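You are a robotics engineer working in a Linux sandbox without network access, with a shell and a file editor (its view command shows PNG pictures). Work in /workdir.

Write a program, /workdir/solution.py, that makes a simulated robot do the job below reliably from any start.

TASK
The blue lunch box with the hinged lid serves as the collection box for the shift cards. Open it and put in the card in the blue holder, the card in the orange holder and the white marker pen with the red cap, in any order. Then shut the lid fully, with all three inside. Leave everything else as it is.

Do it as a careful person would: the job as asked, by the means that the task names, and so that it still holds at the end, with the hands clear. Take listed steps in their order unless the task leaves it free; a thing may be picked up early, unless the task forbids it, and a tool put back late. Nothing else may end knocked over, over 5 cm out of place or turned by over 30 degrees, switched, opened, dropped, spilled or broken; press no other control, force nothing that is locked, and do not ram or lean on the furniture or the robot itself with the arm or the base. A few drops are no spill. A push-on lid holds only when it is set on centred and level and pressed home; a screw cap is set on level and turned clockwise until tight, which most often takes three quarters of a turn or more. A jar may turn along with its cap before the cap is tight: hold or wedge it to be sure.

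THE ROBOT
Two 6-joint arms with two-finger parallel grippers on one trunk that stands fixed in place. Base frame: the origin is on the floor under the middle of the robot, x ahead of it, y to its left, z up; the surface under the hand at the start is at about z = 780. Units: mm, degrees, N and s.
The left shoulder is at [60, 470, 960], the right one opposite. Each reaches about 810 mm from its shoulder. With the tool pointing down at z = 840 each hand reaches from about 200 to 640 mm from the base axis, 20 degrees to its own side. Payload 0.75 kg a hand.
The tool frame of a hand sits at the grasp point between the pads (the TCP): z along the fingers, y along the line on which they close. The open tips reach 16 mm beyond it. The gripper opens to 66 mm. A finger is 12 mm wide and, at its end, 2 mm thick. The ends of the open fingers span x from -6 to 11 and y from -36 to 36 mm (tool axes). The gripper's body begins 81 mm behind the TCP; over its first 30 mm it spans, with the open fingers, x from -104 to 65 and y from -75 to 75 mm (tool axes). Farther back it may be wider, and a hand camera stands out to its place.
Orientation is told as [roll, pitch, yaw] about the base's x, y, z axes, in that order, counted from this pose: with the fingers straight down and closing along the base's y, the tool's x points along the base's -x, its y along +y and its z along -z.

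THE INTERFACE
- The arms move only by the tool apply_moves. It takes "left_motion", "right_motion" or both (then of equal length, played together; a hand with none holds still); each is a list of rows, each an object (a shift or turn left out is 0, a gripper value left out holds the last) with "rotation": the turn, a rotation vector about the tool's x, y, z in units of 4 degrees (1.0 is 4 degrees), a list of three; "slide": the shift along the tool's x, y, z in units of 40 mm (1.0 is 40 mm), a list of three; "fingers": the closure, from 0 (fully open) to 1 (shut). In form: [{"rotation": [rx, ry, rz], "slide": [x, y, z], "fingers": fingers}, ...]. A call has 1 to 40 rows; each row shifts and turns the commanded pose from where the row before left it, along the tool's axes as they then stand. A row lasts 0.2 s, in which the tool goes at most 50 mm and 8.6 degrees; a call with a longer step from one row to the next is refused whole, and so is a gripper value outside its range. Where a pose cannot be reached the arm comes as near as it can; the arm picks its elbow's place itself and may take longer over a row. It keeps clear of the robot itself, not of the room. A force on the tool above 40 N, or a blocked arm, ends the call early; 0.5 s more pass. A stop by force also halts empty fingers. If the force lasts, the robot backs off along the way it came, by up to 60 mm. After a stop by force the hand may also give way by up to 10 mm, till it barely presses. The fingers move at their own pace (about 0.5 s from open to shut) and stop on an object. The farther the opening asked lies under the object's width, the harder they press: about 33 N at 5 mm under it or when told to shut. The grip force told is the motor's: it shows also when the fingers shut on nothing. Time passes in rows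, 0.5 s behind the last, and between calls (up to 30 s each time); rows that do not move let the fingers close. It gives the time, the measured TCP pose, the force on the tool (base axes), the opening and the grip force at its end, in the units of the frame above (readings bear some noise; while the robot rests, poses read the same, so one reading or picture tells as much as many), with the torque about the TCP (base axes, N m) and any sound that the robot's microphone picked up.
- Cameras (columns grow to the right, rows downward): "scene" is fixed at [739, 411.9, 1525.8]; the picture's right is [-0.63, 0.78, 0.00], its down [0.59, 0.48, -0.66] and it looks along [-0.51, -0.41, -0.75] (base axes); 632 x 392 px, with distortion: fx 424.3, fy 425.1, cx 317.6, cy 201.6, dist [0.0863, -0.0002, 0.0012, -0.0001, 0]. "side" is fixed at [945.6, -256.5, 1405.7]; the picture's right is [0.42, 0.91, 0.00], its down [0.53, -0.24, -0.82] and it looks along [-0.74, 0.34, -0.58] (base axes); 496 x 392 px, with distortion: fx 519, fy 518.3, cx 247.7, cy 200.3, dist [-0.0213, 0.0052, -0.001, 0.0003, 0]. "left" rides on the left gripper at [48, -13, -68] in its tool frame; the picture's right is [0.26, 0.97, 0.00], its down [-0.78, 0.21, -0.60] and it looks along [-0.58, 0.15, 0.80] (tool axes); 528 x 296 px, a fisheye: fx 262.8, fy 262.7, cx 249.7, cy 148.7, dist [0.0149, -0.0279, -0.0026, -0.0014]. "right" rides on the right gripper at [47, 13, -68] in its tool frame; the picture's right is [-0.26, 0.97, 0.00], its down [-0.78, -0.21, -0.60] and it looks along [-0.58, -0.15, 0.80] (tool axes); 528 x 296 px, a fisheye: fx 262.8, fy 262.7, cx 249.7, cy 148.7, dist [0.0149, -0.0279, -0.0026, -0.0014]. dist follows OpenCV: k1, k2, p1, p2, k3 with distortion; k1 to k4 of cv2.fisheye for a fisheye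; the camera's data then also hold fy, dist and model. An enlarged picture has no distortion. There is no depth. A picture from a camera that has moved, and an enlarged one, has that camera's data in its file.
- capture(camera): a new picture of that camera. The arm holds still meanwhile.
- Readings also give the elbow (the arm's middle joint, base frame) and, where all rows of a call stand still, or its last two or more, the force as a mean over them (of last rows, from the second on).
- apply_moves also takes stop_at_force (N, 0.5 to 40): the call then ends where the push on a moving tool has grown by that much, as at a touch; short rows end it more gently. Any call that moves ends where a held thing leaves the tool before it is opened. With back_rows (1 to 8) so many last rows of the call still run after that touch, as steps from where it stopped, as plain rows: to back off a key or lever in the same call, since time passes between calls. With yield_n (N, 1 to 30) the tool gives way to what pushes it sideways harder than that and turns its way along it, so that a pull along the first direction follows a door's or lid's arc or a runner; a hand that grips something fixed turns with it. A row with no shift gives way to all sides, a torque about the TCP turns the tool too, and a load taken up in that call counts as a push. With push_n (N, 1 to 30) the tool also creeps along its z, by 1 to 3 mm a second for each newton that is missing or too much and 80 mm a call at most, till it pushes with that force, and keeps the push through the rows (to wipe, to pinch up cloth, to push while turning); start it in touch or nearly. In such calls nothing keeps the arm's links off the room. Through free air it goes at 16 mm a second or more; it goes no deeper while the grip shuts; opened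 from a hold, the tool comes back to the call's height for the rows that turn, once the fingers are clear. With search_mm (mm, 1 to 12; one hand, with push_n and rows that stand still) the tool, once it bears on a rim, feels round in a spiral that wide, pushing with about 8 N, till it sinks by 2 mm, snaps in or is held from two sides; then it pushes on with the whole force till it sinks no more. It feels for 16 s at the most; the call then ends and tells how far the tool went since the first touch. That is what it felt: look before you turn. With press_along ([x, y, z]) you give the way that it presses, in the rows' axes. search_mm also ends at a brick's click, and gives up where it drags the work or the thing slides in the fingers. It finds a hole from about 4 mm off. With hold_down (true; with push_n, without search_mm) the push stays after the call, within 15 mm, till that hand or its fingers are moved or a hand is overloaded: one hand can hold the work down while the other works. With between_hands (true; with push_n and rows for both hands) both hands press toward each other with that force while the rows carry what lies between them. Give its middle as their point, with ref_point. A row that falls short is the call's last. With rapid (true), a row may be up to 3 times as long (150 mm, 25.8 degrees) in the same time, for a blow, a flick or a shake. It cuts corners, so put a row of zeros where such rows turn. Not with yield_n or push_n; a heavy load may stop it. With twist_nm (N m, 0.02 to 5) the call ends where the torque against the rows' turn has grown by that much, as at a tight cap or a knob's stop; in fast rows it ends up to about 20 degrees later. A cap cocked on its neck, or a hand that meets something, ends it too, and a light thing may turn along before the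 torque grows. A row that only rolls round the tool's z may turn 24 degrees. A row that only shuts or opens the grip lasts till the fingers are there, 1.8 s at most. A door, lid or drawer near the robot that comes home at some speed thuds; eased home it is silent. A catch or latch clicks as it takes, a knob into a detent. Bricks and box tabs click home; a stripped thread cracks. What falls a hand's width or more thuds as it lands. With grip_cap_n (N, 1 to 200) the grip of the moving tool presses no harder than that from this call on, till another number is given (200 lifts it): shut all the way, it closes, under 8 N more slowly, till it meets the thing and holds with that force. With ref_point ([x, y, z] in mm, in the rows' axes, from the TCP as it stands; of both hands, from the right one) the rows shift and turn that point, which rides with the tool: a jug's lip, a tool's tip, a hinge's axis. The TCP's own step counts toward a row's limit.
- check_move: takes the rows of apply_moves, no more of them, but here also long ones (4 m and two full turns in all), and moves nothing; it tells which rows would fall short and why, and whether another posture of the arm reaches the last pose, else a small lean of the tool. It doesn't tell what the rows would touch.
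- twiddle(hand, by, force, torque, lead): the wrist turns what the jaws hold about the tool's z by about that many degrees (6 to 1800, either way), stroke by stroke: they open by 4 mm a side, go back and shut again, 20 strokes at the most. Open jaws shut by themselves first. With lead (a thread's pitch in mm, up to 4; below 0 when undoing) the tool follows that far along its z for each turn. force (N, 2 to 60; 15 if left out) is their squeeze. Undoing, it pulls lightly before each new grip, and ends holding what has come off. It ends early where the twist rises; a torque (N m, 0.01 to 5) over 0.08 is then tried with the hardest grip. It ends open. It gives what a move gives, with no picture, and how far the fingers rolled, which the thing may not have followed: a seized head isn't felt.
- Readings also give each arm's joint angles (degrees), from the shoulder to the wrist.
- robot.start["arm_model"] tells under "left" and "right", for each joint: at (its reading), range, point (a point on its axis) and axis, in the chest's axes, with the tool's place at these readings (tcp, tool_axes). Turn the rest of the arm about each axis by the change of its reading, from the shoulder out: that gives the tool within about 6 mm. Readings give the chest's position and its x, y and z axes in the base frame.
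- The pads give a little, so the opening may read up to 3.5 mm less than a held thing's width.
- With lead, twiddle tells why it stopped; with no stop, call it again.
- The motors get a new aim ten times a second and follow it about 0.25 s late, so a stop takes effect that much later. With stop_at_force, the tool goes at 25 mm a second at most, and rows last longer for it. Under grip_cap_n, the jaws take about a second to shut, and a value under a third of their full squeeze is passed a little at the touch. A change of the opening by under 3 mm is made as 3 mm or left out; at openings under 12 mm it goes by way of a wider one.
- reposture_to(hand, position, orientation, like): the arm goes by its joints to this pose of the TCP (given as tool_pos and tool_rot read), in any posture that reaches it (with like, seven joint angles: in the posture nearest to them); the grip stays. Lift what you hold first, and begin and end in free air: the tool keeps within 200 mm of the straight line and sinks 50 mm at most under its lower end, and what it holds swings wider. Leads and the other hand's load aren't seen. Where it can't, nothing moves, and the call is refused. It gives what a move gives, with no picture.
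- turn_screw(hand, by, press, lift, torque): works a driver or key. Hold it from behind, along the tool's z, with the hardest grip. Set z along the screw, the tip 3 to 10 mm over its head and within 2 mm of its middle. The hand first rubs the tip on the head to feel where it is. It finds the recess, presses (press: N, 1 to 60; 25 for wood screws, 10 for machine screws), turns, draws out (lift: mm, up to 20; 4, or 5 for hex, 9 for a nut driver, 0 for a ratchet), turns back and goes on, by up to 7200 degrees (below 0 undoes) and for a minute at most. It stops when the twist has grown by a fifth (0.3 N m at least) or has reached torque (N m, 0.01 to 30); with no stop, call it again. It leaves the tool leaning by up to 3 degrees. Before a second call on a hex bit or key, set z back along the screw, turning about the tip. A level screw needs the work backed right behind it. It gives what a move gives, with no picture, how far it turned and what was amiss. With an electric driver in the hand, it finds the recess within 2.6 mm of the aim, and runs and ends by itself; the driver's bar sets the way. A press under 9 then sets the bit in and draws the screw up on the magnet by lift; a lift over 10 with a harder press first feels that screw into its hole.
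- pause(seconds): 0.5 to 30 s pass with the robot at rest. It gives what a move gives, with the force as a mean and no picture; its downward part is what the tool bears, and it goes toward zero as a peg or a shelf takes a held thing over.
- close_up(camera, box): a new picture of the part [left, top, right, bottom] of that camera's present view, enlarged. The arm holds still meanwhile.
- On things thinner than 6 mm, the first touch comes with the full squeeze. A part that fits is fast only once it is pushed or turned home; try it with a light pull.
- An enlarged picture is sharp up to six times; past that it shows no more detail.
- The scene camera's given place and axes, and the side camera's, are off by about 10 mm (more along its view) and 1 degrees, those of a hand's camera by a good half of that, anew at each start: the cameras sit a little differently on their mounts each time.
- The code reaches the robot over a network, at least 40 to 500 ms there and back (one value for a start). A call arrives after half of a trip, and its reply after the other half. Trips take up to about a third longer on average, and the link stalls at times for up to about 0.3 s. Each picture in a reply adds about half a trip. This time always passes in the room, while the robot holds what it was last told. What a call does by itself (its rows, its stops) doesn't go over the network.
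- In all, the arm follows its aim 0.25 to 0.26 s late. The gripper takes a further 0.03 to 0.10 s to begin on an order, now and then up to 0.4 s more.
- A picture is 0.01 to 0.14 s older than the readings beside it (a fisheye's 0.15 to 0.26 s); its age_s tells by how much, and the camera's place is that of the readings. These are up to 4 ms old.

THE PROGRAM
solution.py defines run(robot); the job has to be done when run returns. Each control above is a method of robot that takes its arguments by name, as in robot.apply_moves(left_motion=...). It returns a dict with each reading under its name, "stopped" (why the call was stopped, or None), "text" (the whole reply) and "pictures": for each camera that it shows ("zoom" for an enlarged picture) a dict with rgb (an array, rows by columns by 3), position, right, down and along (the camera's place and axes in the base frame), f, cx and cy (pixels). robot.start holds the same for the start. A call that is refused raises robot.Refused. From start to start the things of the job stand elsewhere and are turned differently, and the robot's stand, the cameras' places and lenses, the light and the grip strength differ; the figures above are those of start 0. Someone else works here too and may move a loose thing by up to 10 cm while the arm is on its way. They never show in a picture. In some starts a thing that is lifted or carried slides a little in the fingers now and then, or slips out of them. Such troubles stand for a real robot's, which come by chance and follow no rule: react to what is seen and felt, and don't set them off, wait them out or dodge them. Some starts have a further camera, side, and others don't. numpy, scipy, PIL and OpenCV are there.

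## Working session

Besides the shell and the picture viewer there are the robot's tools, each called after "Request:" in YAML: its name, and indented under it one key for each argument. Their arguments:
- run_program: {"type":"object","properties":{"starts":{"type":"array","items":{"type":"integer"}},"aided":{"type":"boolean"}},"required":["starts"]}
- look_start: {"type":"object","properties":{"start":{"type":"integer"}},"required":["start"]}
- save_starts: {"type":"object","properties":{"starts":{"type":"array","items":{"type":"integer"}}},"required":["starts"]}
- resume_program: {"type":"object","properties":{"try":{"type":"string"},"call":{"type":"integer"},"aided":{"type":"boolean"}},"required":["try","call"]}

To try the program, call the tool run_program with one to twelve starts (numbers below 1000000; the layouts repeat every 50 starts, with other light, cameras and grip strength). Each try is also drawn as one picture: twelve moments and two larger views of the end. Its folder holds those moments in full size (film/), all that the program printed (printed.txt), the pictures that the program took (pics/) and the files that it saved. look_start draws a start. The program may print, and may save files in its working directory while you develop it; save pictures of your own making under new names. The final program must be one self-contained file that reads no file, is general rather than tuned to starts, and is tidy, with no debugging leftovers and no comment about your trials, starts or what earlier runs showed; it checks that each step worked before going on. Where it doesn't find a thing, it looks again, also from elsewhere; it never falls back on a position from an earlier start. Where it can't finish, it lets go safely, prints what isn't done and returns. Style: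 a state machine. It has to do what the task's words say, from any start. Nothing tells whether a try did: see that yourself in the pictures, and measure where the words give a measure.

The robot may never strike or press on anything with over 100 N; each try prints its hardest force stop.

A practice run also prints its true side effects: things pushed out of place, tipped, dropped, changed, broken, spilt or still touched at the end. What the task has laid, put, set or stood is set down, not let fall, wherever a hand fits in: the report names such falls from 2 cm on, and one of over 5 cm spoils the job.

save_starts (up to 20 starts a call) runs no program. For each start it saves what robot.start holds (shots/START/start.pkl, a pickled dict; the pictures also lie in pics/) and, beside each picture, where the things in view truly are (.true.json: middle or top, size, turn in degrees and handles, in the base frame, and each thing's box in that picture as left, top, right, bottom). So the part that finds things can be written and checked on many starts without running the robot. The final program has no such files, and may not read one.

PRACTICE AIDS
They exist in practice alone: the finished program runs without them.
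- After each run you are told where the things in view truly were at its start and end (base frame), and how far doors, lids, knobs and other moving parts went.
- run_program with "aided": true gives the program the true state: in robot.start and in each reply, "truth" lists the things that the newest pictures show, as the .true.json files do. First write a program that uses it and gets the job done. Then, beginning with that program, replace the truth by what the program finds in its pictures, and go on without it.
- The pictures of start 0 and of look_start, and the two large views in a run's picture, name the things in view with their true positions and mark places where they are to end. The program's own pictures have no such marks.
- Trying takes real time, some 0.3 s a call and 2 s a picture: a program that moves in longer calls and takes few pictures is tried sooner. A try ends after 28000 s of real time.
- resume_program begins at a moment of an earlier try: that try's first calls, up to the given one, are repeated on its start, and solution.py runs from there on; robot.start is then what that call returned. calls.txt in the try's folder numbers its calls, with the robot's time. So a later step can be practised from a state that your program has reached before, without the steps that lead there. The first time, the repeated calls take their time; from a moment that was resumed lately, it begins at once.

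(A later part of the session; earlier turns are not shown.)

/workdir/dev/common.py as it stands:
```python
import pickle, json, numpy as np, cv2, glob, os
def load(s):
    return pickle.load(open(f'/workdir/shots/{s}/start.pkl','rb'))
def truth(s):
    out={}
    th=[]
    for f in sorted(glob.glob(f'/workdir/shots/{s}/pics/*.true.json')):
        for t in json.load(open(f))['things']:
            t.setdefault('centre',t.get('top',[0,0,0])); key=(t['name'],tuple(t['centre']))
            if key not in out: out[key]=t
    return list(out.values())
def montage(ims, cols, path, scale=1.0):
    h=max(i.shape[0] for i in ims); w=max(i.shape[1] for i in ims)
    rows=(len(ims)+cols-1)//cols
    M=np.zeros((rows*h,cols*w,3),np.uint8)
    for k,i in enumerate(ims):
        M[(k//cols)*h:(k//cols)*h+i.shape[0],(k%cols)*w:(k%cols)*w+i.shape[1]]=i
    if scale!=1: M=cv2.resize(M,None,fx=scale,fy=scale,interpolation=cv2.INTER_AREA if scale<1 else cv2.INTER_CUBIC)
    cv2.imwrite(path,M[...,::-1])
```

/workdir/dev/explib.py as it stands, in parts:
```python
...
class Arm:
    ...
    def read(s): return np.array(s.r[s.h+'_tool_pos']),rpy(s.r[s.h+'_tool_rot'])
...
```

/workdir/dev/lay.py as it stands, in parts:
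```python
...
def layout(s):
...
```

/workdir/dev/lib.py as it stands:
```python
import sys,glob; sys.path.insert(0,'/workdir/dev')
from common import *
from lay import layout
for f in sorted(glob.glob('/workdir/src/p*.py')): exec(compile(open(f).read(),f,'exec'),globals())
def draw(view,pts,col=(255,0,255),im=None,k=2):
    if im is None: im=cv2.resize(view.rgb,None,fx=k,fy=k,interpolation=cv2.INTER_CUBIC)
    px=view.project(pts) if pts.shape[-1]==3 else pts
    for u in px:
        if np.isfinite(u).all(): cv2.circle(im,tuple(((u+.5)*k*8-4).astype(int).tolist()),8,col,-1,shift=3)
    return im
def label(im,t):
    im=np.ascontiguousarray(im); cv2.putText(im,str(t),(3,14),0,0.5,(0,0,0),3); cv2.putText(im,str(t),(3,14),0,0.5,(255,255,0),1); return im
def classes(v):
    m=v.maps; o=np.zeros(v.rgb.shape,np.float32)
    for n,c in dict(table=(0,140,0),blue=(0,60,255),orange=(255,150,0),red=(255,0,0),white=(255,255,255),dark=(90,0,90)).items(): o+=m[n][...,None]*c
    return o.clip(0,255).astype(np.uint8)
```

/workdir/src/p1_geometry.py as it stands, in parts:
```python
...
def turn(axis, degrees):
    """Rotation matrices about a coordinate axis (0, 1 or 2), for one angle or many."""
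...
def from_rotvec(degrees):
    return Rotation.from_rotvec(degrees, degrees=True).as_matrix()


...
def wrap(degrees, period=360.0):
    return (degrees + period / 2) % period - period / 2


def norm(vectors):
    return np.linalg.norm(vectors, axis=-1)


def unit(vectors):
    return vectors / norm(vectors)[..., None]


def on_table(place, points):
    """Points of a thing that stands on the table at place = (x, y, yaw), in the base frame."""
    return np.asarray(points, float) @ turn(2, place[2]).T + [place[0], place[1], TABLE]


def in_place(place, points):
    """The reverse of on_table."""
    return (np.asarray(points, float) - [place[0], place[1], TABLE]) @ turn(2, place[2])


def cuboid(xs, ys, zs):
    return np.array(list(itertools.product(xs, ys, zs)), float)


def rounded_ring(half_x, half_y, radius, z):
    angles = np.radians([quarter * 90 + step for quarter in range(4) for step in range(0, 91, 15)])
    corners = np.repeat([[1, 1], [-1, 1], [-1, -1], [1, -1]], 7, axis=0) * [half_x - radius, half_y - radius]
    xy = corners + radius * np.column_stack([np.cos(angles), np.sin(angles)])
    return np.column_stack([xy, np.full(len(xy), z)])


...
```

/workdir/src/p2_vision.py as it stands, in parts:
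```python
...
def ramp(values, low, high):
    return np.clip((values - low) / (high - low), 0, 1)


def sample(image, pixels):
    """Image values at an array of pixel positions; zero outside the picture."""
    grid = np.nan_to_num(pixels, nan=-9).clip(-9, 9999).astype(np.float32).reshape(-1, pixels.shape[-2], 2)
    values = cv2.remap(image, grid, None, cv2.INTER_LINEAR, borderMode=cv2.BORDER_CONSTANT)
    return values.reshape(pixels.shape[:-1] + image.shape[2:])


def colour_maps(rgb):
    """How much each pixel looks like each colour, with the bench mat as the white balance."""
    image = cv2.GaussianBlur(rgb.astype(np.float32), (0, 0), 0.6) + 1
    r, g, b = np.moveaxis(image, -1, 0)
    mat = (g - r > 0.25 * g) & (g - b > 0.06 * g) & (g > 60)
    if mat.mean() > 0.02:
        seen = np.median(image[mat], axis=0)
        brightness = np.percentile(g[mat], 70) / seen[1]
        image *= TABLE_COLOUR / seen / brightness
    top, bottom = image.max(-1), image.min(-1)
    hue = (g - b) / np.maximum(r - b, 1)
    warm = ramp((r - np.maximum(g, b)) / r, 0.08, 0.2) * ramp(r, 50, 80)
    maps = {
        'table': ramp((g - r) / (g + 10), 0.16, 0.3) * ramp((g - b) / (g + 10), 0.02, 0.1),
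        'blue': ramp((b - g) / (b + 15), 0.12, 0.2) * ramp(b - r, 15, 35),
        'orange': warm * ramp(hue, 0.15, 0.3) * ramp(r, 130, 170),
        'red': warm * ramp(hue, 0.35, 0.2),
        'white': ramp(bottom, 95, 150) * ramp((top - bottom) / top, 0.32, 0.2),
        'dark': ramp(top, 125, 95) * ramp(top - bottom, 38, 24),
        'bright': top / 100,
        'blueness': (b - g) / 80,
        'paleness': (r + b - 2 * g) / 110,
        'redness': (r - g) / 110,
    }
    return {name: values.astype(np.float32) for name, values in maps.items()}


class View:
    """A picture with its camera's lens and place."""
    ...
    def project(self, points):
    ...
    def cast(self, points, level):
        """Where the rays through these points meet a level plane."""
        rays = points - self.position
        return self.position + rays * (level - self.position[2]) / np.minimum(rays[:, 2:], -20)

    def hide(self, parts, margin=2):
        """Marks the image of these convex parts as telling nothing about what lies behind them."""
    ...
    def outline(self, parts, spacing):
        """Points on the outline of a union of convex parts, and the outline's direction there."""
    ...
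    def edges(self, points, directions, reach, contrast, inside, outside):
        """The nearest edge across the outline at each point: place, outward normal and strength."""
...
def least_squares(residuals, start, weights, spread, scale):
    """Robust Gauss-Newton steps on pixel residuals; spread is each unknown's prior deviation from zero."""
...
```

View /workdir/tmp/m3.png

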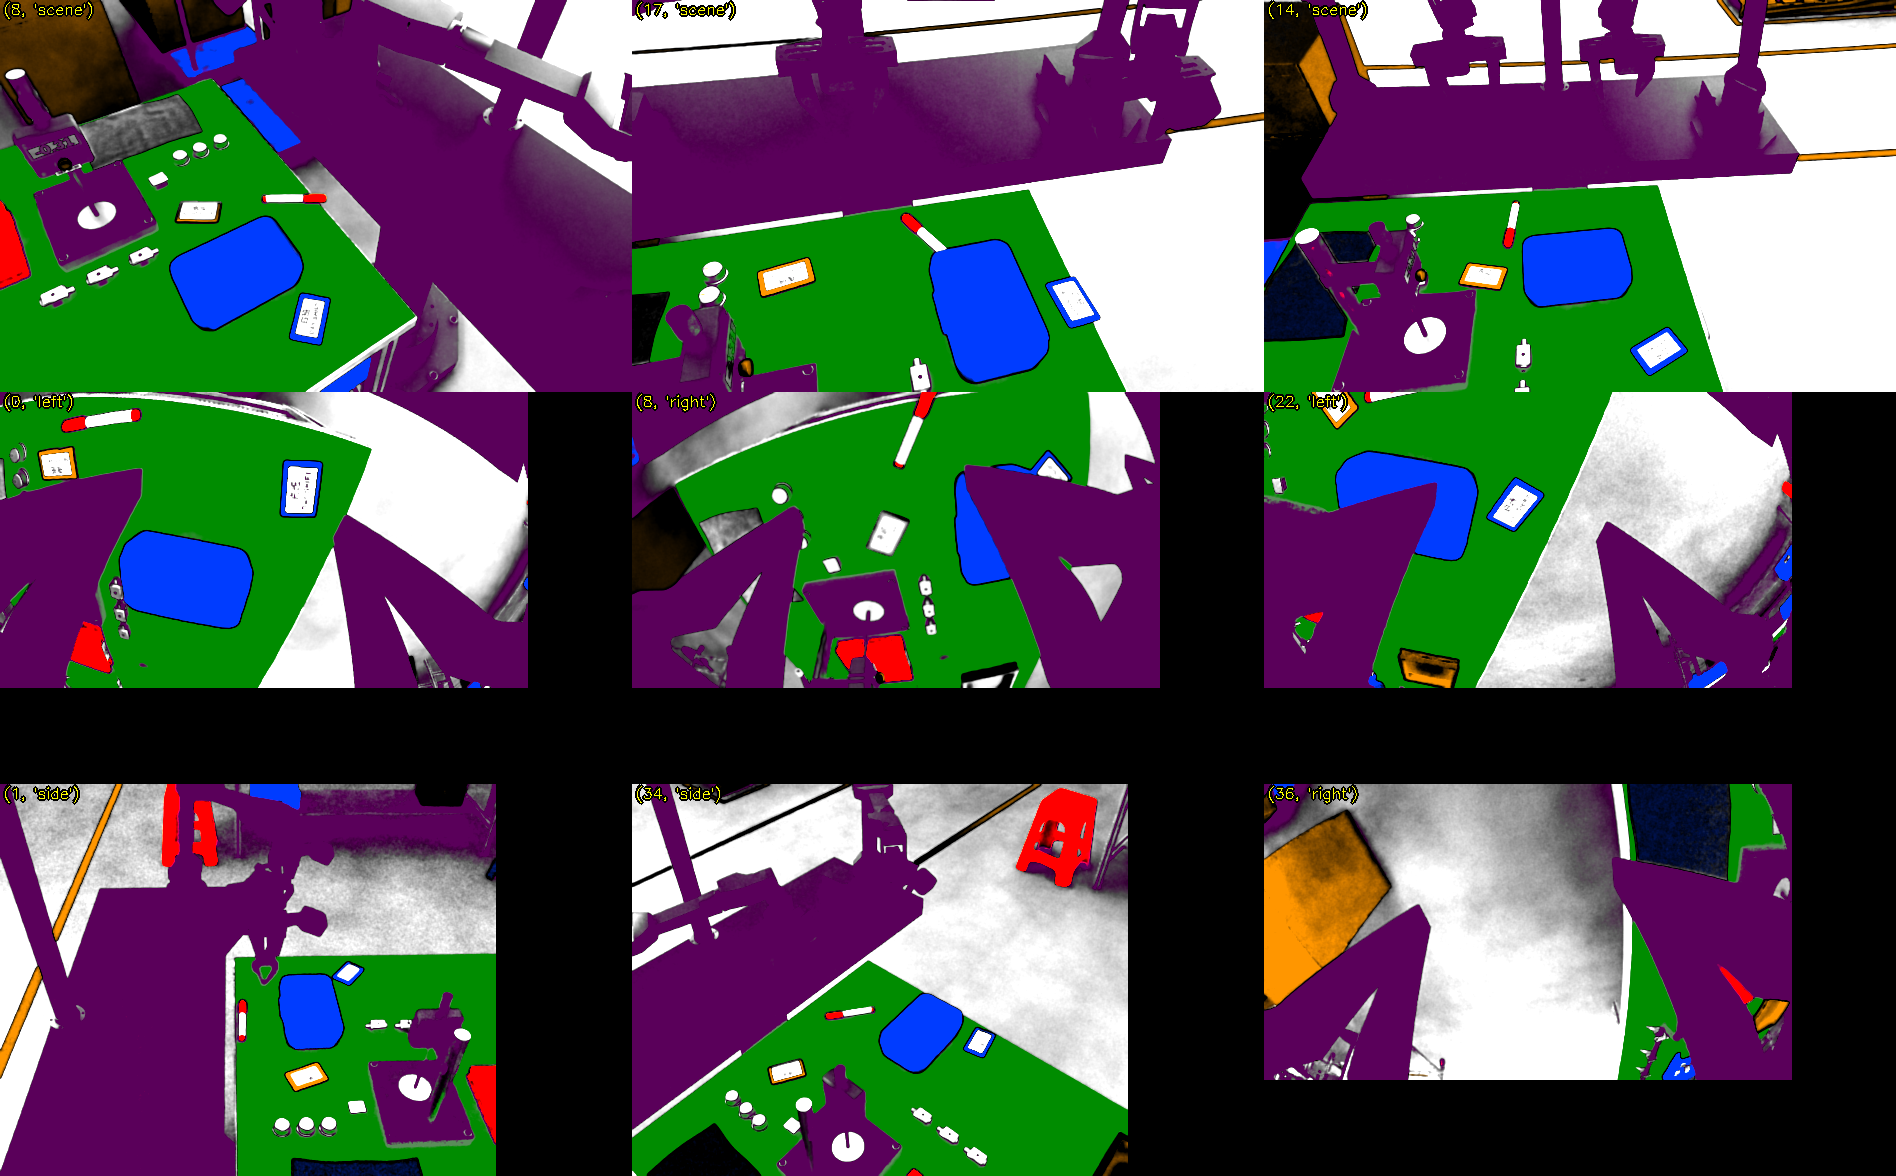

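```bash
cd /workdir; python - <<'E'
s=open('src/p2_vision.py').read()
s=s.replace("""    warm = ramp((r - np.maximum(g, b)) / r, 0.08, 0.2) * ramp(r, 50, 80)
""","")
s=s.replace("""'orange': warm * ramp(hue, 0.15, 0.3) * ramp(r, 130, 170),""","""'orange': ramp((r - b) / r, 0.1, 0.25) * ramp(hue, 0.15, 0.3) * ramp(hue, 1.1, 0.85) * ramp(r, 110, 150),""")
s=s.replace("""'red': warm * ramp(hue, 0.35, 0.2),""","""'red': ramp((r - np.maximum(g, b)) / r, 0.08, 0.2) * ramp(r, 50, 80) * ramp(hue, 0.35, 0.2),""")
open('src/p2_vision.py','w').write(s)
E
cat > dev/fitbox.py <<'E'
from lib import *
from scipy.optimize import least_squares as lsq
def parts(m):
    hx,hy,rc,i0,r0,z1,i1,z2,i2,i3,r3,lipx,lipz,lipw,hz=m
    body=np.vstack([rounded_ring(hx-i0,hy-i0,r0,0),rounded_ring(hx,hy,rc,43)])
    lid=np.vstack([rounded_ring(hx,hy,rc,44),rounded_ring(hx-i1,hy-i1,rc-i1,z1),rounded_ring(hx-i2,hy-i2,r3,z2),rounded_ring(hx-i3,hy-i3,r3-3,67)])
    lip=rod(1,(-lipw,lipw),3.5,(lipx,lipz))
    return [body,lid,lip]
m=np.array([69,105,28,4,24,58,2,64,6,12,22,71.5,50,30,0.])
data=[]
for s in range(12):
    Z_=pickle.load(open(f'/workdir/runs/011_start{s}/zooms.pkl','rb'))
    for c in('scene','side'):
        v=View(Z_['box',c]); data.append([v,layout(s)['box'].astype(float),np.zeros(6)])
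def placed(b,x,P): 
    W=on_table(b+x[:3],P); c=np.array([b[0],b[1],780]); return (W-c)@from_rotvec([x[3],x[4],0]).T+c+[0,0,x[5]]
SP=np.array([30,30,3,1,1,10])
def track(d,reaches):
    v,b,x=d
    for reach in reaches:
        Ps=[placed(b,x,P) for P in parts(m)]
        pts,dirs=v.outline(Ps,3); f,n,w=v.edges(pts,dirs,reach,v.maps['blueness'],v.maps['blue'],v.maps['table'])
        c=np.array([b[0],b[1],780]); loc=in_place(b+x[:3],(pts-c-[0,0,x[5]])@from_rotvec([x[3],x[4],0])+c)
        x,e,sd=least_squares(lambda x:((v.project(placed(b,x,loc))-f)*n).sum(1),x,w,SP,reach/3)
    d[2]=x; return f,n,w,e,loc
for d in data: track(d,[50,50,30,15,8,4])
for it in range(5):
    obs=[track(d,[5,3]) for d in data]
    print(np.round(m,1),np.round(np.mean([np.average(np.abs(o[3]).clip(0,3),weights=o[2]) for o in obs]),3))
    def res(z):
        mm=z[:len(m)]; out=[(mm-m0)/ms]; V=np.vstack(parts(mm))
        for k,(d,o) in enumerate(zip(data,obs)):
            x=z[len(m)+6*k:len(m)+6*k+6]; v=d[0]; f,n,w,e,loc=o
            out+= [((v.project(placed(d[1],x,loc+(V-V0)[idx[k]]))-f)*n).sum(1)*w*0.5*(np.abs(e)<3),x/SP]
        return np.nan_to_num(np.concatenate(out))
    if it==0: m0=m.copy(); ms=np.array([.2,.2,5,5,5,4,3,2,3,5,5,2,2,1,1])
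    V0=np.vstack(parts(m)); idx=[np.argmin(norm(o[4][:,None]-V0[None]),1) for o in obs]
    z=lsq(res,np.concatenate([m]+[d[2] for d in data]),loss='soft_l1',max_nfev=4).x
    m=z[:len(m)]
    for k,d in enumerate(data): d[2]=z[len(m)+6*k:len(m)+6*k+6]
print(np.round([d[2] for d in data],1))
ims=[]
for d in data[:6]:
    v,b,x=d; pts,_=v.outline([placed(b,x,P) for P in parts(m)],4); ims.append(draw(v,pts,k=1))
montage(ims,3,'/workdir/tmp/m3.png')
E
cd dev; time python fitbox.py
```

```text
[ 69.  105.   28.    4.   24.   58.    2.   64.    6.   12.   22.   71.5
  50.   30.    0. ] 0.62
[ 69.3 105.   26.4   4.7  24.2  61.1   2.7  62.5   3.6  11.1  23.8  71.8
  50.7  29.2   0. ] 0.461
[ 69.2 105.   25.7   5.1  24.3  62.3   3.   62.9   3.1  10.4  24.7  71.8
  51.   28.6  -0. ] 0.405
[ 69.2 105.   25.3   5.5  23.8  63.    3.1  63.3   2.7   9.8  25.6  71.7
  51.3  28.1  -0. ] 0.351
[ 69.1 105.   24.9   5.7  23.4  63.6   3.2  63.5   2.4   9.4  25.5  71.5
  51.4  28.6  -0. ] 0.317
[[  3.8 -11.7  -0.1  -0.6  -0.7  -9.9]
 [ -5.    2.5   0.   -0.2   0.1  -6.3]
 [ -2.5   9.7   0.1   0.5   1.4   0.6]
 [ -5.1  -8.   -0.2   0.1  -0.    6.5]
 [ 17.7   5.8   0.3   1.    1.5  36.3]
 [ 14.5  -2.7   0.3   1.4  -0.1  -2.2]
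 [ -2.    1.7  -0.4   0.1   0.9  14.4]
 [  8.4 -13.5   1.1  -1.1  -0.8  -0.4]
 [ -7.4  -4.3   0.1  -0.2  -0.1  -1.8]
 [  5.2   9.8   0.2   0.5   0.9   5.2]
 [ -1.9   4.6  -0.7  -0.2  -0.1  10.9]
 [-11.6   5.    0.4  -0.2   0.2   3.3]
 [ -3.    7.4   1.1   0.5  -0.1  -0.8]
 [ -1.9  -5.9   0.7  -0.4  -0.7  16.3]
 [ -1.7 -30.3   0.8  -0.4  -0.7   6.6]
 [ -1.9  -0.3  -0.1   0.6  -0.9  -0.4]
 [ -2.8  -7.6   0.3  -0.6   0.4  -3. ]
 [  4.4  -9.6   0.    0.2   0.4 -10. ]
 [  8.1 -13.1   0.2  -0.8   0.   25.9]
 [ 12.   -0.3  -0.2   0.5   0.2  -9.9]
 [ 21.4  22.8  -0.7   0.9  -0.3  -4.4]
 [ -2.7  -3.2  -0.   -0.5  -0.1   5.5]
 [ -7.1  12.9  -0.5   0.9   0.    2.5]
 [ -2.6  -9.2   0.3  -0.   -0.    2.5]]
real	0m26.154s
user	0m29.161s
sys	0m0.854s
```

View /workdir/tmp/m3.png

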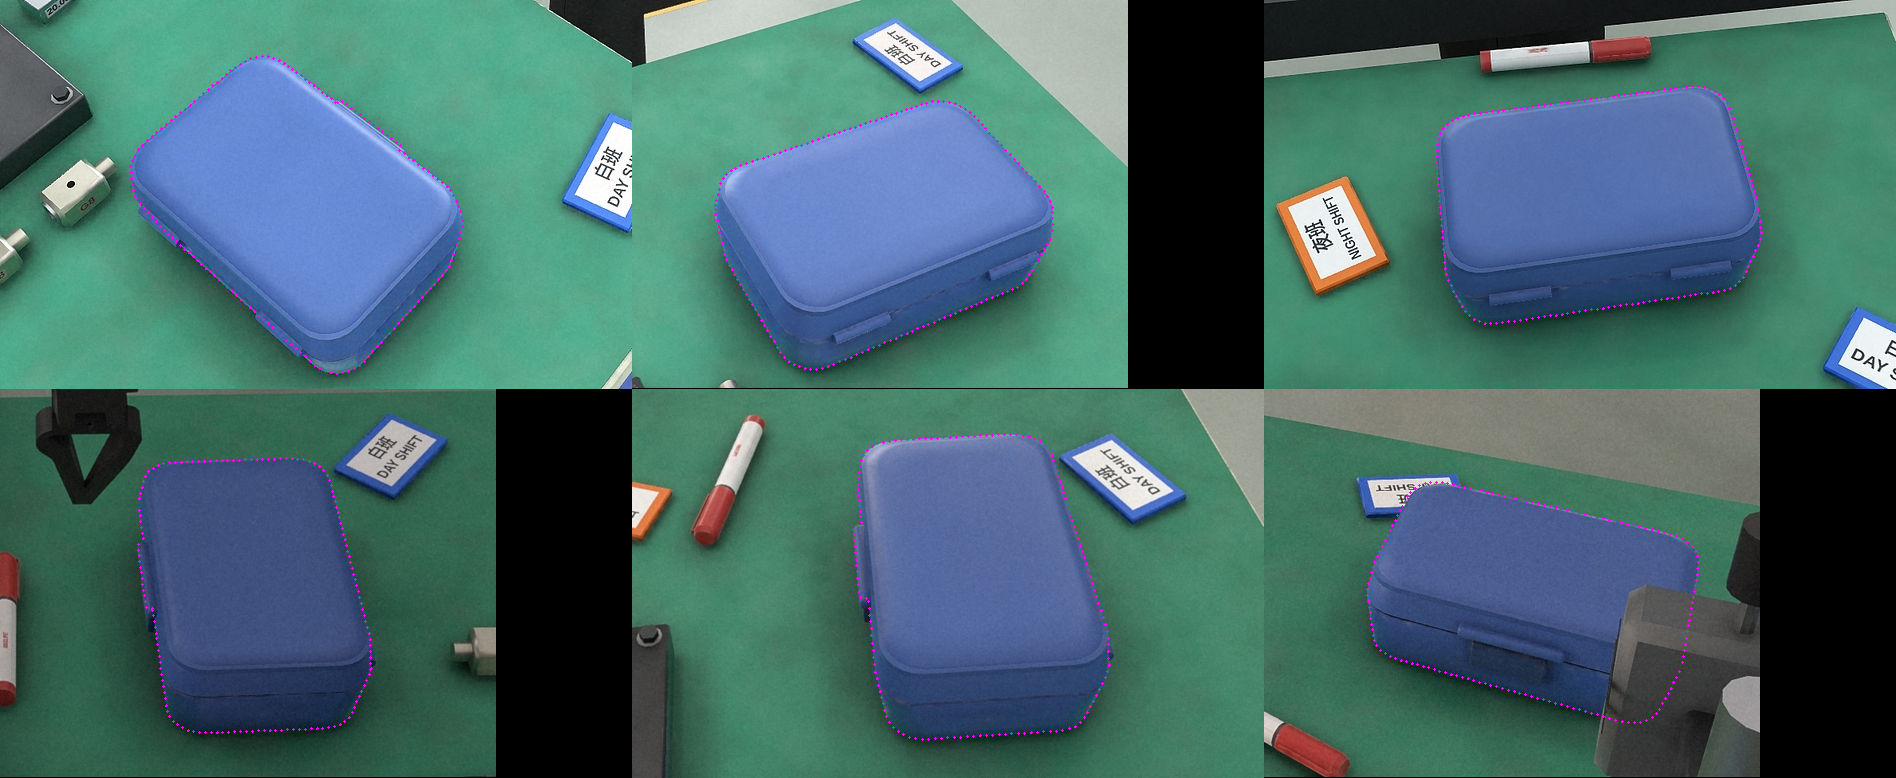

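```bash
cd /workdir; cat > dev/fitfinger.py <<'E'
from lib import *
from scipy.optimize import least_squares as lsq
def model(m):
    xa,ya,xb,yb,ax,ay,bx,by=m; P=[];D=[]
    for s in(1,-1):
        A=np.array([xa,s*ya,16]);B=np.array([xb,s*yb,16]); dA=np.array([ax,s*ay,-1]); dB=np.array([bx,s*by,-1])
        chain=[(A+24*dA,A+1*dA,14),(A+.2*(B-A),A+.8*(B-A),6),(B+1.5*dB,B+30*dB,14)]
        for a,b,n in chain:
            P.append(np.linspace(a,b,n)); D.append(np.tile(unit(b-a)*(-s),(n,1)))
    return np.vstack(P),np.vstack(D)
m=np.array([9,34.5,-1.5,33,.23,.5,-.4,.08])
data=[]
for s in range(40):
    S=load(s)
    for h in HANDS:
        v=View(S['pictures'][h]); sd=SIDE[h]
        v.position=np.array([47.5,-12.7*sd,-68.1]); al=unit(np.array([-.577,.1527*sd,.8023])); ri=unit(np.array([.256*sd,.967,0])); ri=unit(ri-al*(al@ri))
        v.axes=np.column_stack([ri,np.cross(al,ri),al]); data.append([v,np.zeros(6),h])
SP=np.array([5,5,5,.5,.5,.5]); C=lambda v:v.position
def placed(v,x,P): return (P-C(v)-x[:3])@from_rotvec(x[3:])+C(v)
def coarse(d):
    v=d[0]; P,D=model(m); px=v.project(P); t=unit(v.project(P+.2*D)-px); n=np.column_stack([t[:,1],-t[:,0]])
    g=cuboid(*[np.arange(-15,15.1,1.5)]*3); px=v.project(P[None]-g[:,None])
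    sc=(sample(v.maps['dark'],px-4*n)*(1-sample(v.maps['dark'],px+4*n))).mean(1); d[1]=np.r_[g[sc.argmax()],0,0,0]; return sc.max()
def track(d,reaches):
    v,x,h=d; P,D=model(m)
    for reach in reaches:
        f,n,w=v.edges(placed(v,x,P),D,reach,-v.maps['bright'],v.maps['dark'],1-v.maps['dark'])
        x,e,sd=least_squares(lambda x:((v.project(placed(v,x,P))-f)*n).sum(1),x,w,SP,reach/3)
    d[1]=x; return f,n,w,e
print(np.round(sorted(coarse(d) for d in data),2)[::8])
for it in range(4):
    obs=[track(d,[10,6,4] if it<2 else [3]) for d in data]
    print(np.round(m,3),np.round(np.mean([np.average(np.abs(o[3]).clip(0,3),weights=o[2]) for o in obs]),3))
    def res(z):
        P,_=model(z[:8]); out=[[(z[3]-33)/.02]]
        for k,(d,o) in enumerate(zip(data,obs)):
            x=z[8+6*k:14+6*k]; f,n,w,e=o
            out+=[((d[0].project(placed(d[0],x,P))-f)*n).sum(1)*w,x/SP]
        return np.nan_to_num(np.concatenate(out))
    z=lsq(res,np.concatenate([m]+[d[1] for d in data]),loss='soft_l1',max_nfev=3).x; m=z[:8]
    for k,d in enumerate(data): d[1]=z[8+6*k:14+6*k]
Xs=np.array([d[1] for d in data]); print(np.round(m,3))
for k in(0,1): print(np.round(Xs[k::2].mean(0),2),np.round(Xs[k::2].std(0),2),np.round(np.abs(Xs[k::2]).max(0),1))
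print(np.round(sorted((o[2]*(np.abs(o[3])<1.5)).mean() for o in obs),2)[::5])
montage([draw(d[0],placed(d[0],d[1],model(m)[0]),k=1) for d in data[:6]],3,'/workdir/tmp/m3.png')
E
cd dev; time python fitfinger.py
```

```text
[0.65 0.81 0.83 0.86 0.87 0.88 0.89 0.91 0.93 0.95]
[ 9.   34.5  -1.5  33.    0.23  0.5  -0.4   0.08] 1.119
[ 9.   34.5  -1.5  33.    0.23  0.5  -0.4   0.08] 1.092
[ 9.   34.5  -1.5  33.    0.23  0.5  -0.4   0.08] 1.014
[ 9.   34.5  -1.5  33.    0.23  0.5  -0.4   0.08] 1.023
[ 9.   34.5  -1.5  33.    0.23  0.5  -0.4   0.08]
[-0.62  1.08  4.45  0.05 -0.03 -0.05] [4.11 3.51 5.13 0.07 0.07 0.09] [10.3  7.5 15.3  0.2  0.2  0.3]
[-0.37  0.3   3.28 -0.06 -0.04  0.02] [4.66 3.47 5.7  0.07 0.06 0.09] [10.6 10.8 14.6  0.2  0.1  0.2]
[0.41 0.5  0.54 0.57 0.6  0.63 0.63 0.66 0.66 0.66 0.68 0.69 0.71 0.71
 0.72 0.74]
real	0m38.173s
user	0m38.102s
sys	0m2.787s
```

View /workdir/tmp/m3.png

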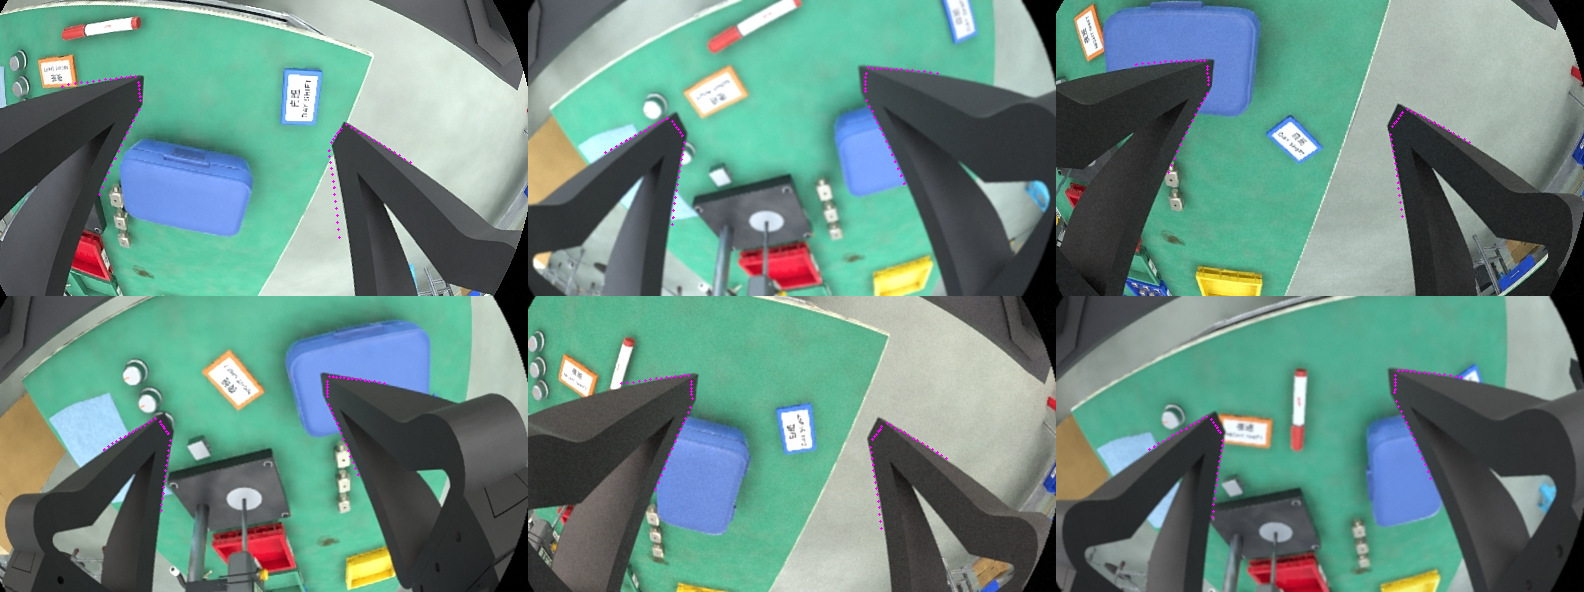

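```bash
cd /workdir/dev; python - <<'E'
s=open('fitfinger.py').read()
a=s.index("    def res(z):"); b=s.index("    for k,d in enumerate(data): d[1]=z")
s=s[:a]+'''    N=8+6*len(data); H=np.zeros((N,N)); g=np.zeros(N); z=np.concatenate([m]+[d[1] for d in data]); H[3,3]=YB; g[3]=YB*(m[3]-33)
    for k,(d,o) in enumerate(zip(data,obs)):
        f,n,w,e=o; r=lambda y:((d[0].project(placed(d[0],y[8:],model(y[:8])[0]))-f)*n).sum(1)
        y=np.r_[m,d[1]]; e=np.nan_to_num(r(y)); J=np.nan_to_num(np.column_stack([(r(y+s)-e)/1e-3 for s in 1e-3*np.eye(14)])); W=w/(1+(e/(4 if it<3 else 1))**2)
        ix=np.r_[0:8,8+6*k:14+6*k]; H[np.ix_(ix,ix)]+=J.T@(J*W[:,None])+np.diag(np.r_[np.zeros(8),1/SP**2]); g[ix]+=J.T@(W*e)+np.r_[np.zeros(8),d[1]/SP**2]
    z=z-np.linalg.solve(H,g); m=z[:8]
'''+s[b:]
s=s.replace("for it in range(4)","YB=float(sys.argv[1])\nfor it in range(7)").replace("[10,6,4] if it<2","[14,8] if it<3")
open('fitfinger.py','w').write(s)
E
python fitfinger.py 0.001 | tail -5; python fitfinger.py 2500 | tail -5
```

```text
[ 9.68  32.826 -0.417 32.649  0.198  0.449 -0.332  0.083]
[-0.14  0.79  1.57 -0.01  0.04 -0.2 ] [4.41 3.53 6.47 0.24 0.18 0.24] [10.2  6.8 17.3  0.6  0.4  0.7]
[ 0.14  0.38  0.33 -0.15 -0.01  0.12] [4.77 3.47 6.86 0.21 0.14 0.27] [ 9.7 10.5 17.1  0.6  0.3  0.6]
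[0.86 0.91 0.95 0.97 0.98 0.99 0.99 1.   1.   1.   1.   1.   1.   1.
 1.   1.  ]
[ 9.277 33.163 -0.944 32.997  0.198  0.451 -0.331  0.083]
[-0.14  0.66  0.71 -0.01  0.03 -0.2 ] [4.45 3.56 6.53 0.24 0.18 0.24] [10.3  6.7 16.6  0.6  0.4  0.7]
[ 0.14  0.52 -0.53 -0.14 -0.01  0.12] [4.82 3.49 6.94 0.22 0.13 0.27] [ 9.8 10.8 16.4  0.6  0.3  0.6]
[0.86 0.91 0.95 0.97 0.98 0.99 0.99 1.   1.   1.   1.   1.   1.   1.
 1.   1.  ]
```

View /workdir/tmp/m3.png

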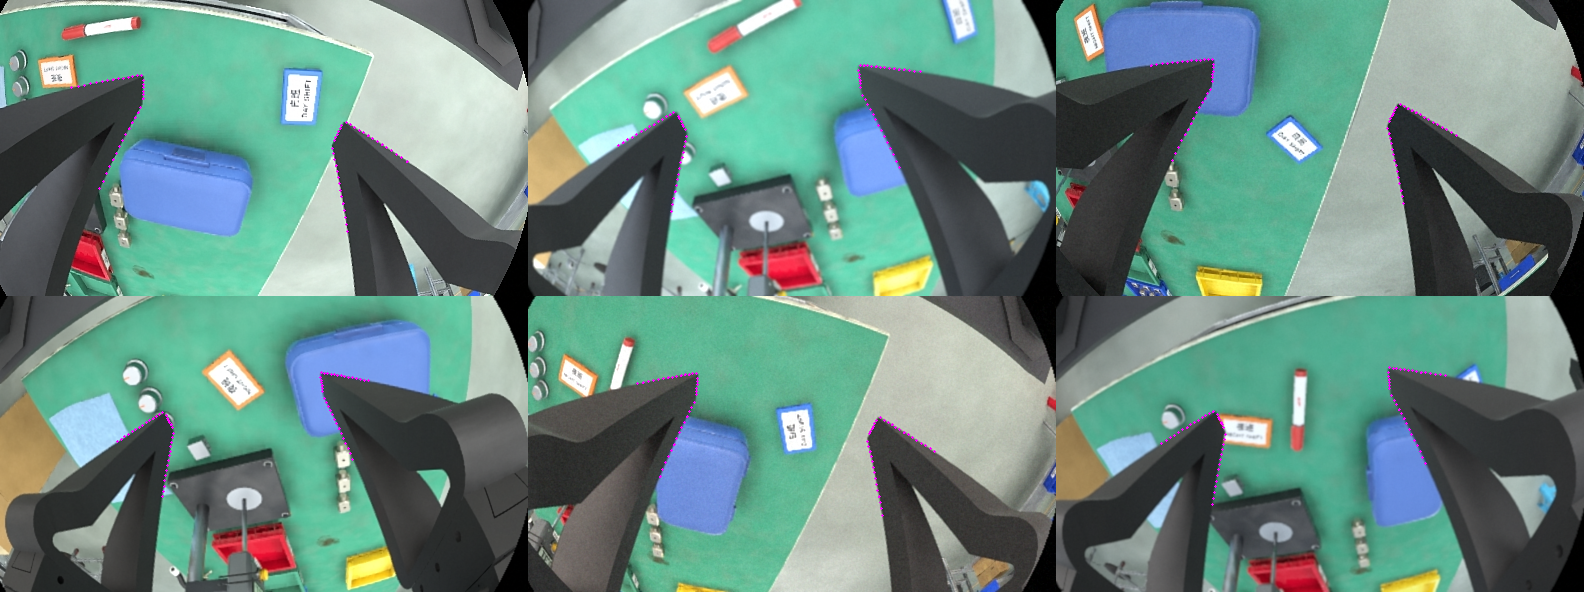

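```bash
cd /workdir; python - <<'E'
s=open('src/p2_vision.py').read()
s=s.replace("""        'redness': (r - g) / 110,
    }
""","""        'redness': (r - g) / 110,
        'whiteness': bottom / 130,
    }
    maps['pen'] = np.maximum(maps['red'], ramp(bottom, 70, 110) * (1 - maps['table']) * (1 - maps['blue']))
""").replace("'bright': top / 100,","'darkness': -top / 100,")
open('src/p2_vision.py','w').write(s)
E
cat > src/p3_shapes.py <<'E'


# ---------------------------------------------------------------- shapes and finding them

class Shape:
    """What a thing looks like, in its own frame (origin on the table under its middle).

    patches: (colour, convex part), painted in order, for the coarse search.
    contours: (convex parts, contrast map, inner colour, outer colour), for the edge fit.
    """

    def __init__(self, patches, contours, level, period):
        self.patches, self.contours, self.level, self.period = patches, contours, level, period

    def parts(self, place):
        return [on_table(place, part) for _, part in self.patches]


def card_shape(colour, contrast):
    holder, label = cuboid((-43, 43), (-27, 27), (0.4, 5.6)), cuboid((-36, 36), (-20, 20), (6,))
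    return Shape([(colour, holder), ('white', label)],
                 [([holder], contrast, colour, 'table'), ([label], 'whiteness', 'white', colour)], 5, 180)


def pen_shape():
    barrel, cap = rod(0, (-67.5, 21), 8.2, (0, 8.6)), rod(0, (21, 66.5), 9, (0, 9))
    return Shape([('white', barrel), ('red', cap)], [([barrel, cap], 'paleness', 'pen', 'table')], 9, 360)


# The box's own x axis points to the side with the lip.
HINGE = np.array([-71.0, 0.0, 44.0])
LID_OPEN = 105.0
BOX_FLOOR, BOX_RIM, BOX_TOP = 4.0, 43.0, 67.0


def with_lid(points, angle):
    """Points on the shut lid, after it has swung up by this angle."""
    return (np.asarray(points, float) - HINGE) @ turn(1, -angle).T + HINGE


def box_shape(lid_angle):
    body = np.vstack([rounded_ring(63, 99, 23, 0), rounded_ring(69, 105, 25, BOX_RIM)])
    lid = np.vstack([rounded_ring(69, 105, 25, 44), rounded_ring(66.5, 102.5, 24, 63.5), rounded_ring(60, 96, 22, BOX_TOP)])
    lip = rod(1, (-29, 29), 3.5, (71.5, 51))
    parts = [body, with_lid(lid, lid_angle), with_lid(lip, lid_angle)]
    return Shape([('blue', part) for part in parts], [(parts, 'blueness', 'blue', 'table')], 35, 360 if lid_angle else 180)


ITEMS = {'blue card': card_shape('blue', 'blueness'), 'orange card': card_shape('orange', 'redness'), 'pen': pen_shape()}
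SHUT_BOX, OPEN_BOX = box_shape(0), box_shape(LID_OPEN)


def plane_grid(centre, radius, cell, level):
    steps = np.arange(-(radius // cell), radius // cell + 1) * cell
    x, y = np.meshgrid(centre[0] + steps, centre[1] + steps)
    return np.dstack([x, y, np.full(x.shape, TABLE + level)])


def search(view, shape, centre, radius, yaws=None, surround='table', cell=3.0):
    """The score (0 to 1) and place of the best match of a shape within a radius of a point."""
    yaws = np.arange(0, shape.period, 7.5) if yaws is None else yaws
    outlines = [[view.cast(part, TABLE + shape.level)[:, :2] - centre[:2] for part in shape.parts([*centre[:2], yaw])]
                for yaw in yaws]
    half = int(min(max(np.abs(np.vstack(outline)).max() for outline in outlines), 330) / cell) + 7
    grid = plane_grid(centre, radius + half * cell, cell, shape.level)
    pixels = view.project(grid)
    known = sample(view.seen * (1 - view.maps['dark']), pixels)
    colours = list(dict.fromkeys(colour for colour, _ in shape.patches))
    evidence = [sample(view.maps[colour], pixels) * known + 0.3 * (1 - known) for colour in colours]
    if len(colours) > 1:
        evidence[0] = cv2.dilate(evidence[0], np.ones((2, 2)))
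    around = sample(view.maps[surround], pixels) * known + 0.6 * (1 - known)
    within = norm(grid[half:-half, half:-half, :2] - centre[:2]) <= radius
    best = (0.0, np.array([*centre[:2], yaws[0]]))
    for yaw, outline in zip(yaws, outlines):
        template = np.zeros((2 * half + 1, 2 * half + 1), np.uint8)
        for (colour, _), corners in zip(shape.patches, outline):
            hull = cv2.convexHull(np.round(16 * (corners / cell + half)).astype(np.int32))
            cv2.fillConvexPoly(template, hull, colours.index(colour) + 1, shift=4)
        distance = cv2.distanceTransform((template == 0).astype(np.uint8), cv2.DIST_L2, 3) * cell
        masks = [template == index + 1 for index in range(len(colours))] + [(distance > 2) & (distance < 13)]
        score = within.astype(np.float32)
        for image, mask in zip(evidence + [around], masks):
            score *= cv2.matchTemplate(image, mask.astype(np.float32) / max(mask.sum(), 1), cv2.TM_CCORR)
        row, column = np.unravel_index(score.argmax(), score.shape)
        if score[row, column] > best[0]:
            best = (float(score[row, column]), np.array([*grid[row + half, column + half, :2], yaw]))
    return best


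class Fit:
    """A shape fitted to its edges in a view, together with the view's own error in height and tilt.

    The camera truly stands `lift` higher than told and is turned by `tilt` about the pivot.
    `support` is the share of the outline that lies on an edge in the picture.
    """

    def __init__(self, view, shape, place, pivot, tilt_spread, lift_spread, slack=14.0):
        self.view, self.guess, self.pivot = view, np.array(place, float), pivot
        spread = np.array([40, 40, 20, tilt_spread, tilt_spread, lift_spread])
        per_mm = view.focal[0] / norm(on_table(place, [0, 0, shape.level]) - view.position)
        reach = max(slack * per_mm, 5)
        x = np.zeros(6)
        for reach in np.maximum(reach * np.array([1, 1, 0.6, 0.35, 0.2, 0.1]), 2.5).round():
            points, found, normals, weights = self.match(shape, x, reach, max(3.0, 1.5 / per_mm))
            x, error, self.deviation = least_squares(
                lambda x: ((view.project(self.as_seen(x, points)) - found) * normals).sum(1), x, weights, spread, reach / 3)
        self.place, self.tilt, self.lift = self.guess + x[:3], from_rotvec([x[3], x[4], 0]), x[5]
        self.x = x
        self.support = float(np.mean(weights * (np.abs(error) < 1 + 0.5 * per_mm)))

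    def as_seen(self, x, points):
        """Where the thing's own points appear to lie, to the uncorrected camera."""
        return (on_table(self.guess + x[:3], points) - x[5] * Z - self.pivot) @ from_rotvec([x[3], x[4], 0]) + self.pivot

    def match(self, shape, x, reach, spacing):
        origin, *axes = self.as_seen(x, np.vstack([np.zeros(3), np.eye(3)]))
        matches = []
        for parts, *maps in shape.contours:
            points, directions = self.view.outline([self.as_seen(x, part) for part in parts], spacing)
            edges = self.view.edges(points, directions, reach, *(self.view.maps[name] for name in maps))
            matches.append(((points - origin) @ (np.array(axes) - origin).T, *edges))
        return [np.concatenate(column) for column in zip(*matches)]
E
cat > dev/t_fixed.py <<'E'
from lib import *
import time
rows=[]
for s in range(40):
    S=load(s); L=layout(s); line=f'{s:2d}'
    for c in('scene','side'):
        v=View(S['pictures'][c]); t0=time.time()
        sc,pl=search(v,SHUT_BOX,np.array([470,0]),420,np.arange(0,180,15),cell=6)
        sc,pl=search(v,SHUT_BOX,pl,50,cell=4)
        F=Fit(v,SHUT_BOX,pl,v.position,0.7,12); e=F.place-L['box']; e[2]=wrap(e[2],180)
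        v.axes=F.tilt@v.axes; v.position=v.position+F.lift*Z-[e[0],e[1],0]
        line+=f' | {sc:.2f} {F.support:.2f} {np.hypot(*e[:2]):3.0f} {e[2]:4.1f};'
        v.hide(SHUT_BOX.parts(L['box']))
        for n,k in zip(ITEMS,('blue','orange','pen')):
            sc,pl=search(v,ITEMS[n],np.array([450,40]),480); e=pl-L[k]
            line+=f' {k[0]} {sc:.2f} {np.hypot(*e[:2]):3.0f} {wrap(e[2],180):3.0f}'
    print(line,f'{time.time()-t0:.1f}s')
E
cd dev; python t_fixed.py
```

```text
Traceback (most recent call last):
  File "/workdir/dev/t_fixed.py", line 8, in <module>
    sc,pl=search(v,SHUT_BOX,np.array([470,0]),420,np.arange(0,180,15),cell=6)
          ~~~~~~^^^^^^^^^^^^^^^^^^^^^^^^^^^^^^^^^^^^^^^^^^^^^^^^^^^^^^^^^^^^^
  File "/workdir/src/p3_shapes.py", line 84, in search
    score *= cv2.matchTemplate(image, mask.astype(np.float32) / max(mask.sum(), 1), cv2.TM_CCORR)
             ~~~~~~~~~~~~~~~~~^^^^^^^^^^^^^^^^^^^^^^^^^^^^^^^^^^^^^^^^^^^^^^^^^^^^^^^^^^^^^^^^^^^
cv2.error: OpenCV(4.12.0) /io/opencv/modules/imgproc/src/templmatch.cpp:1168: error: (-215:Assertion failed) (depth == CV_8U || depth == CV_32F) && type == _templ.type() && _img.dims() <= 2 in function 'matchTemplate'
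```

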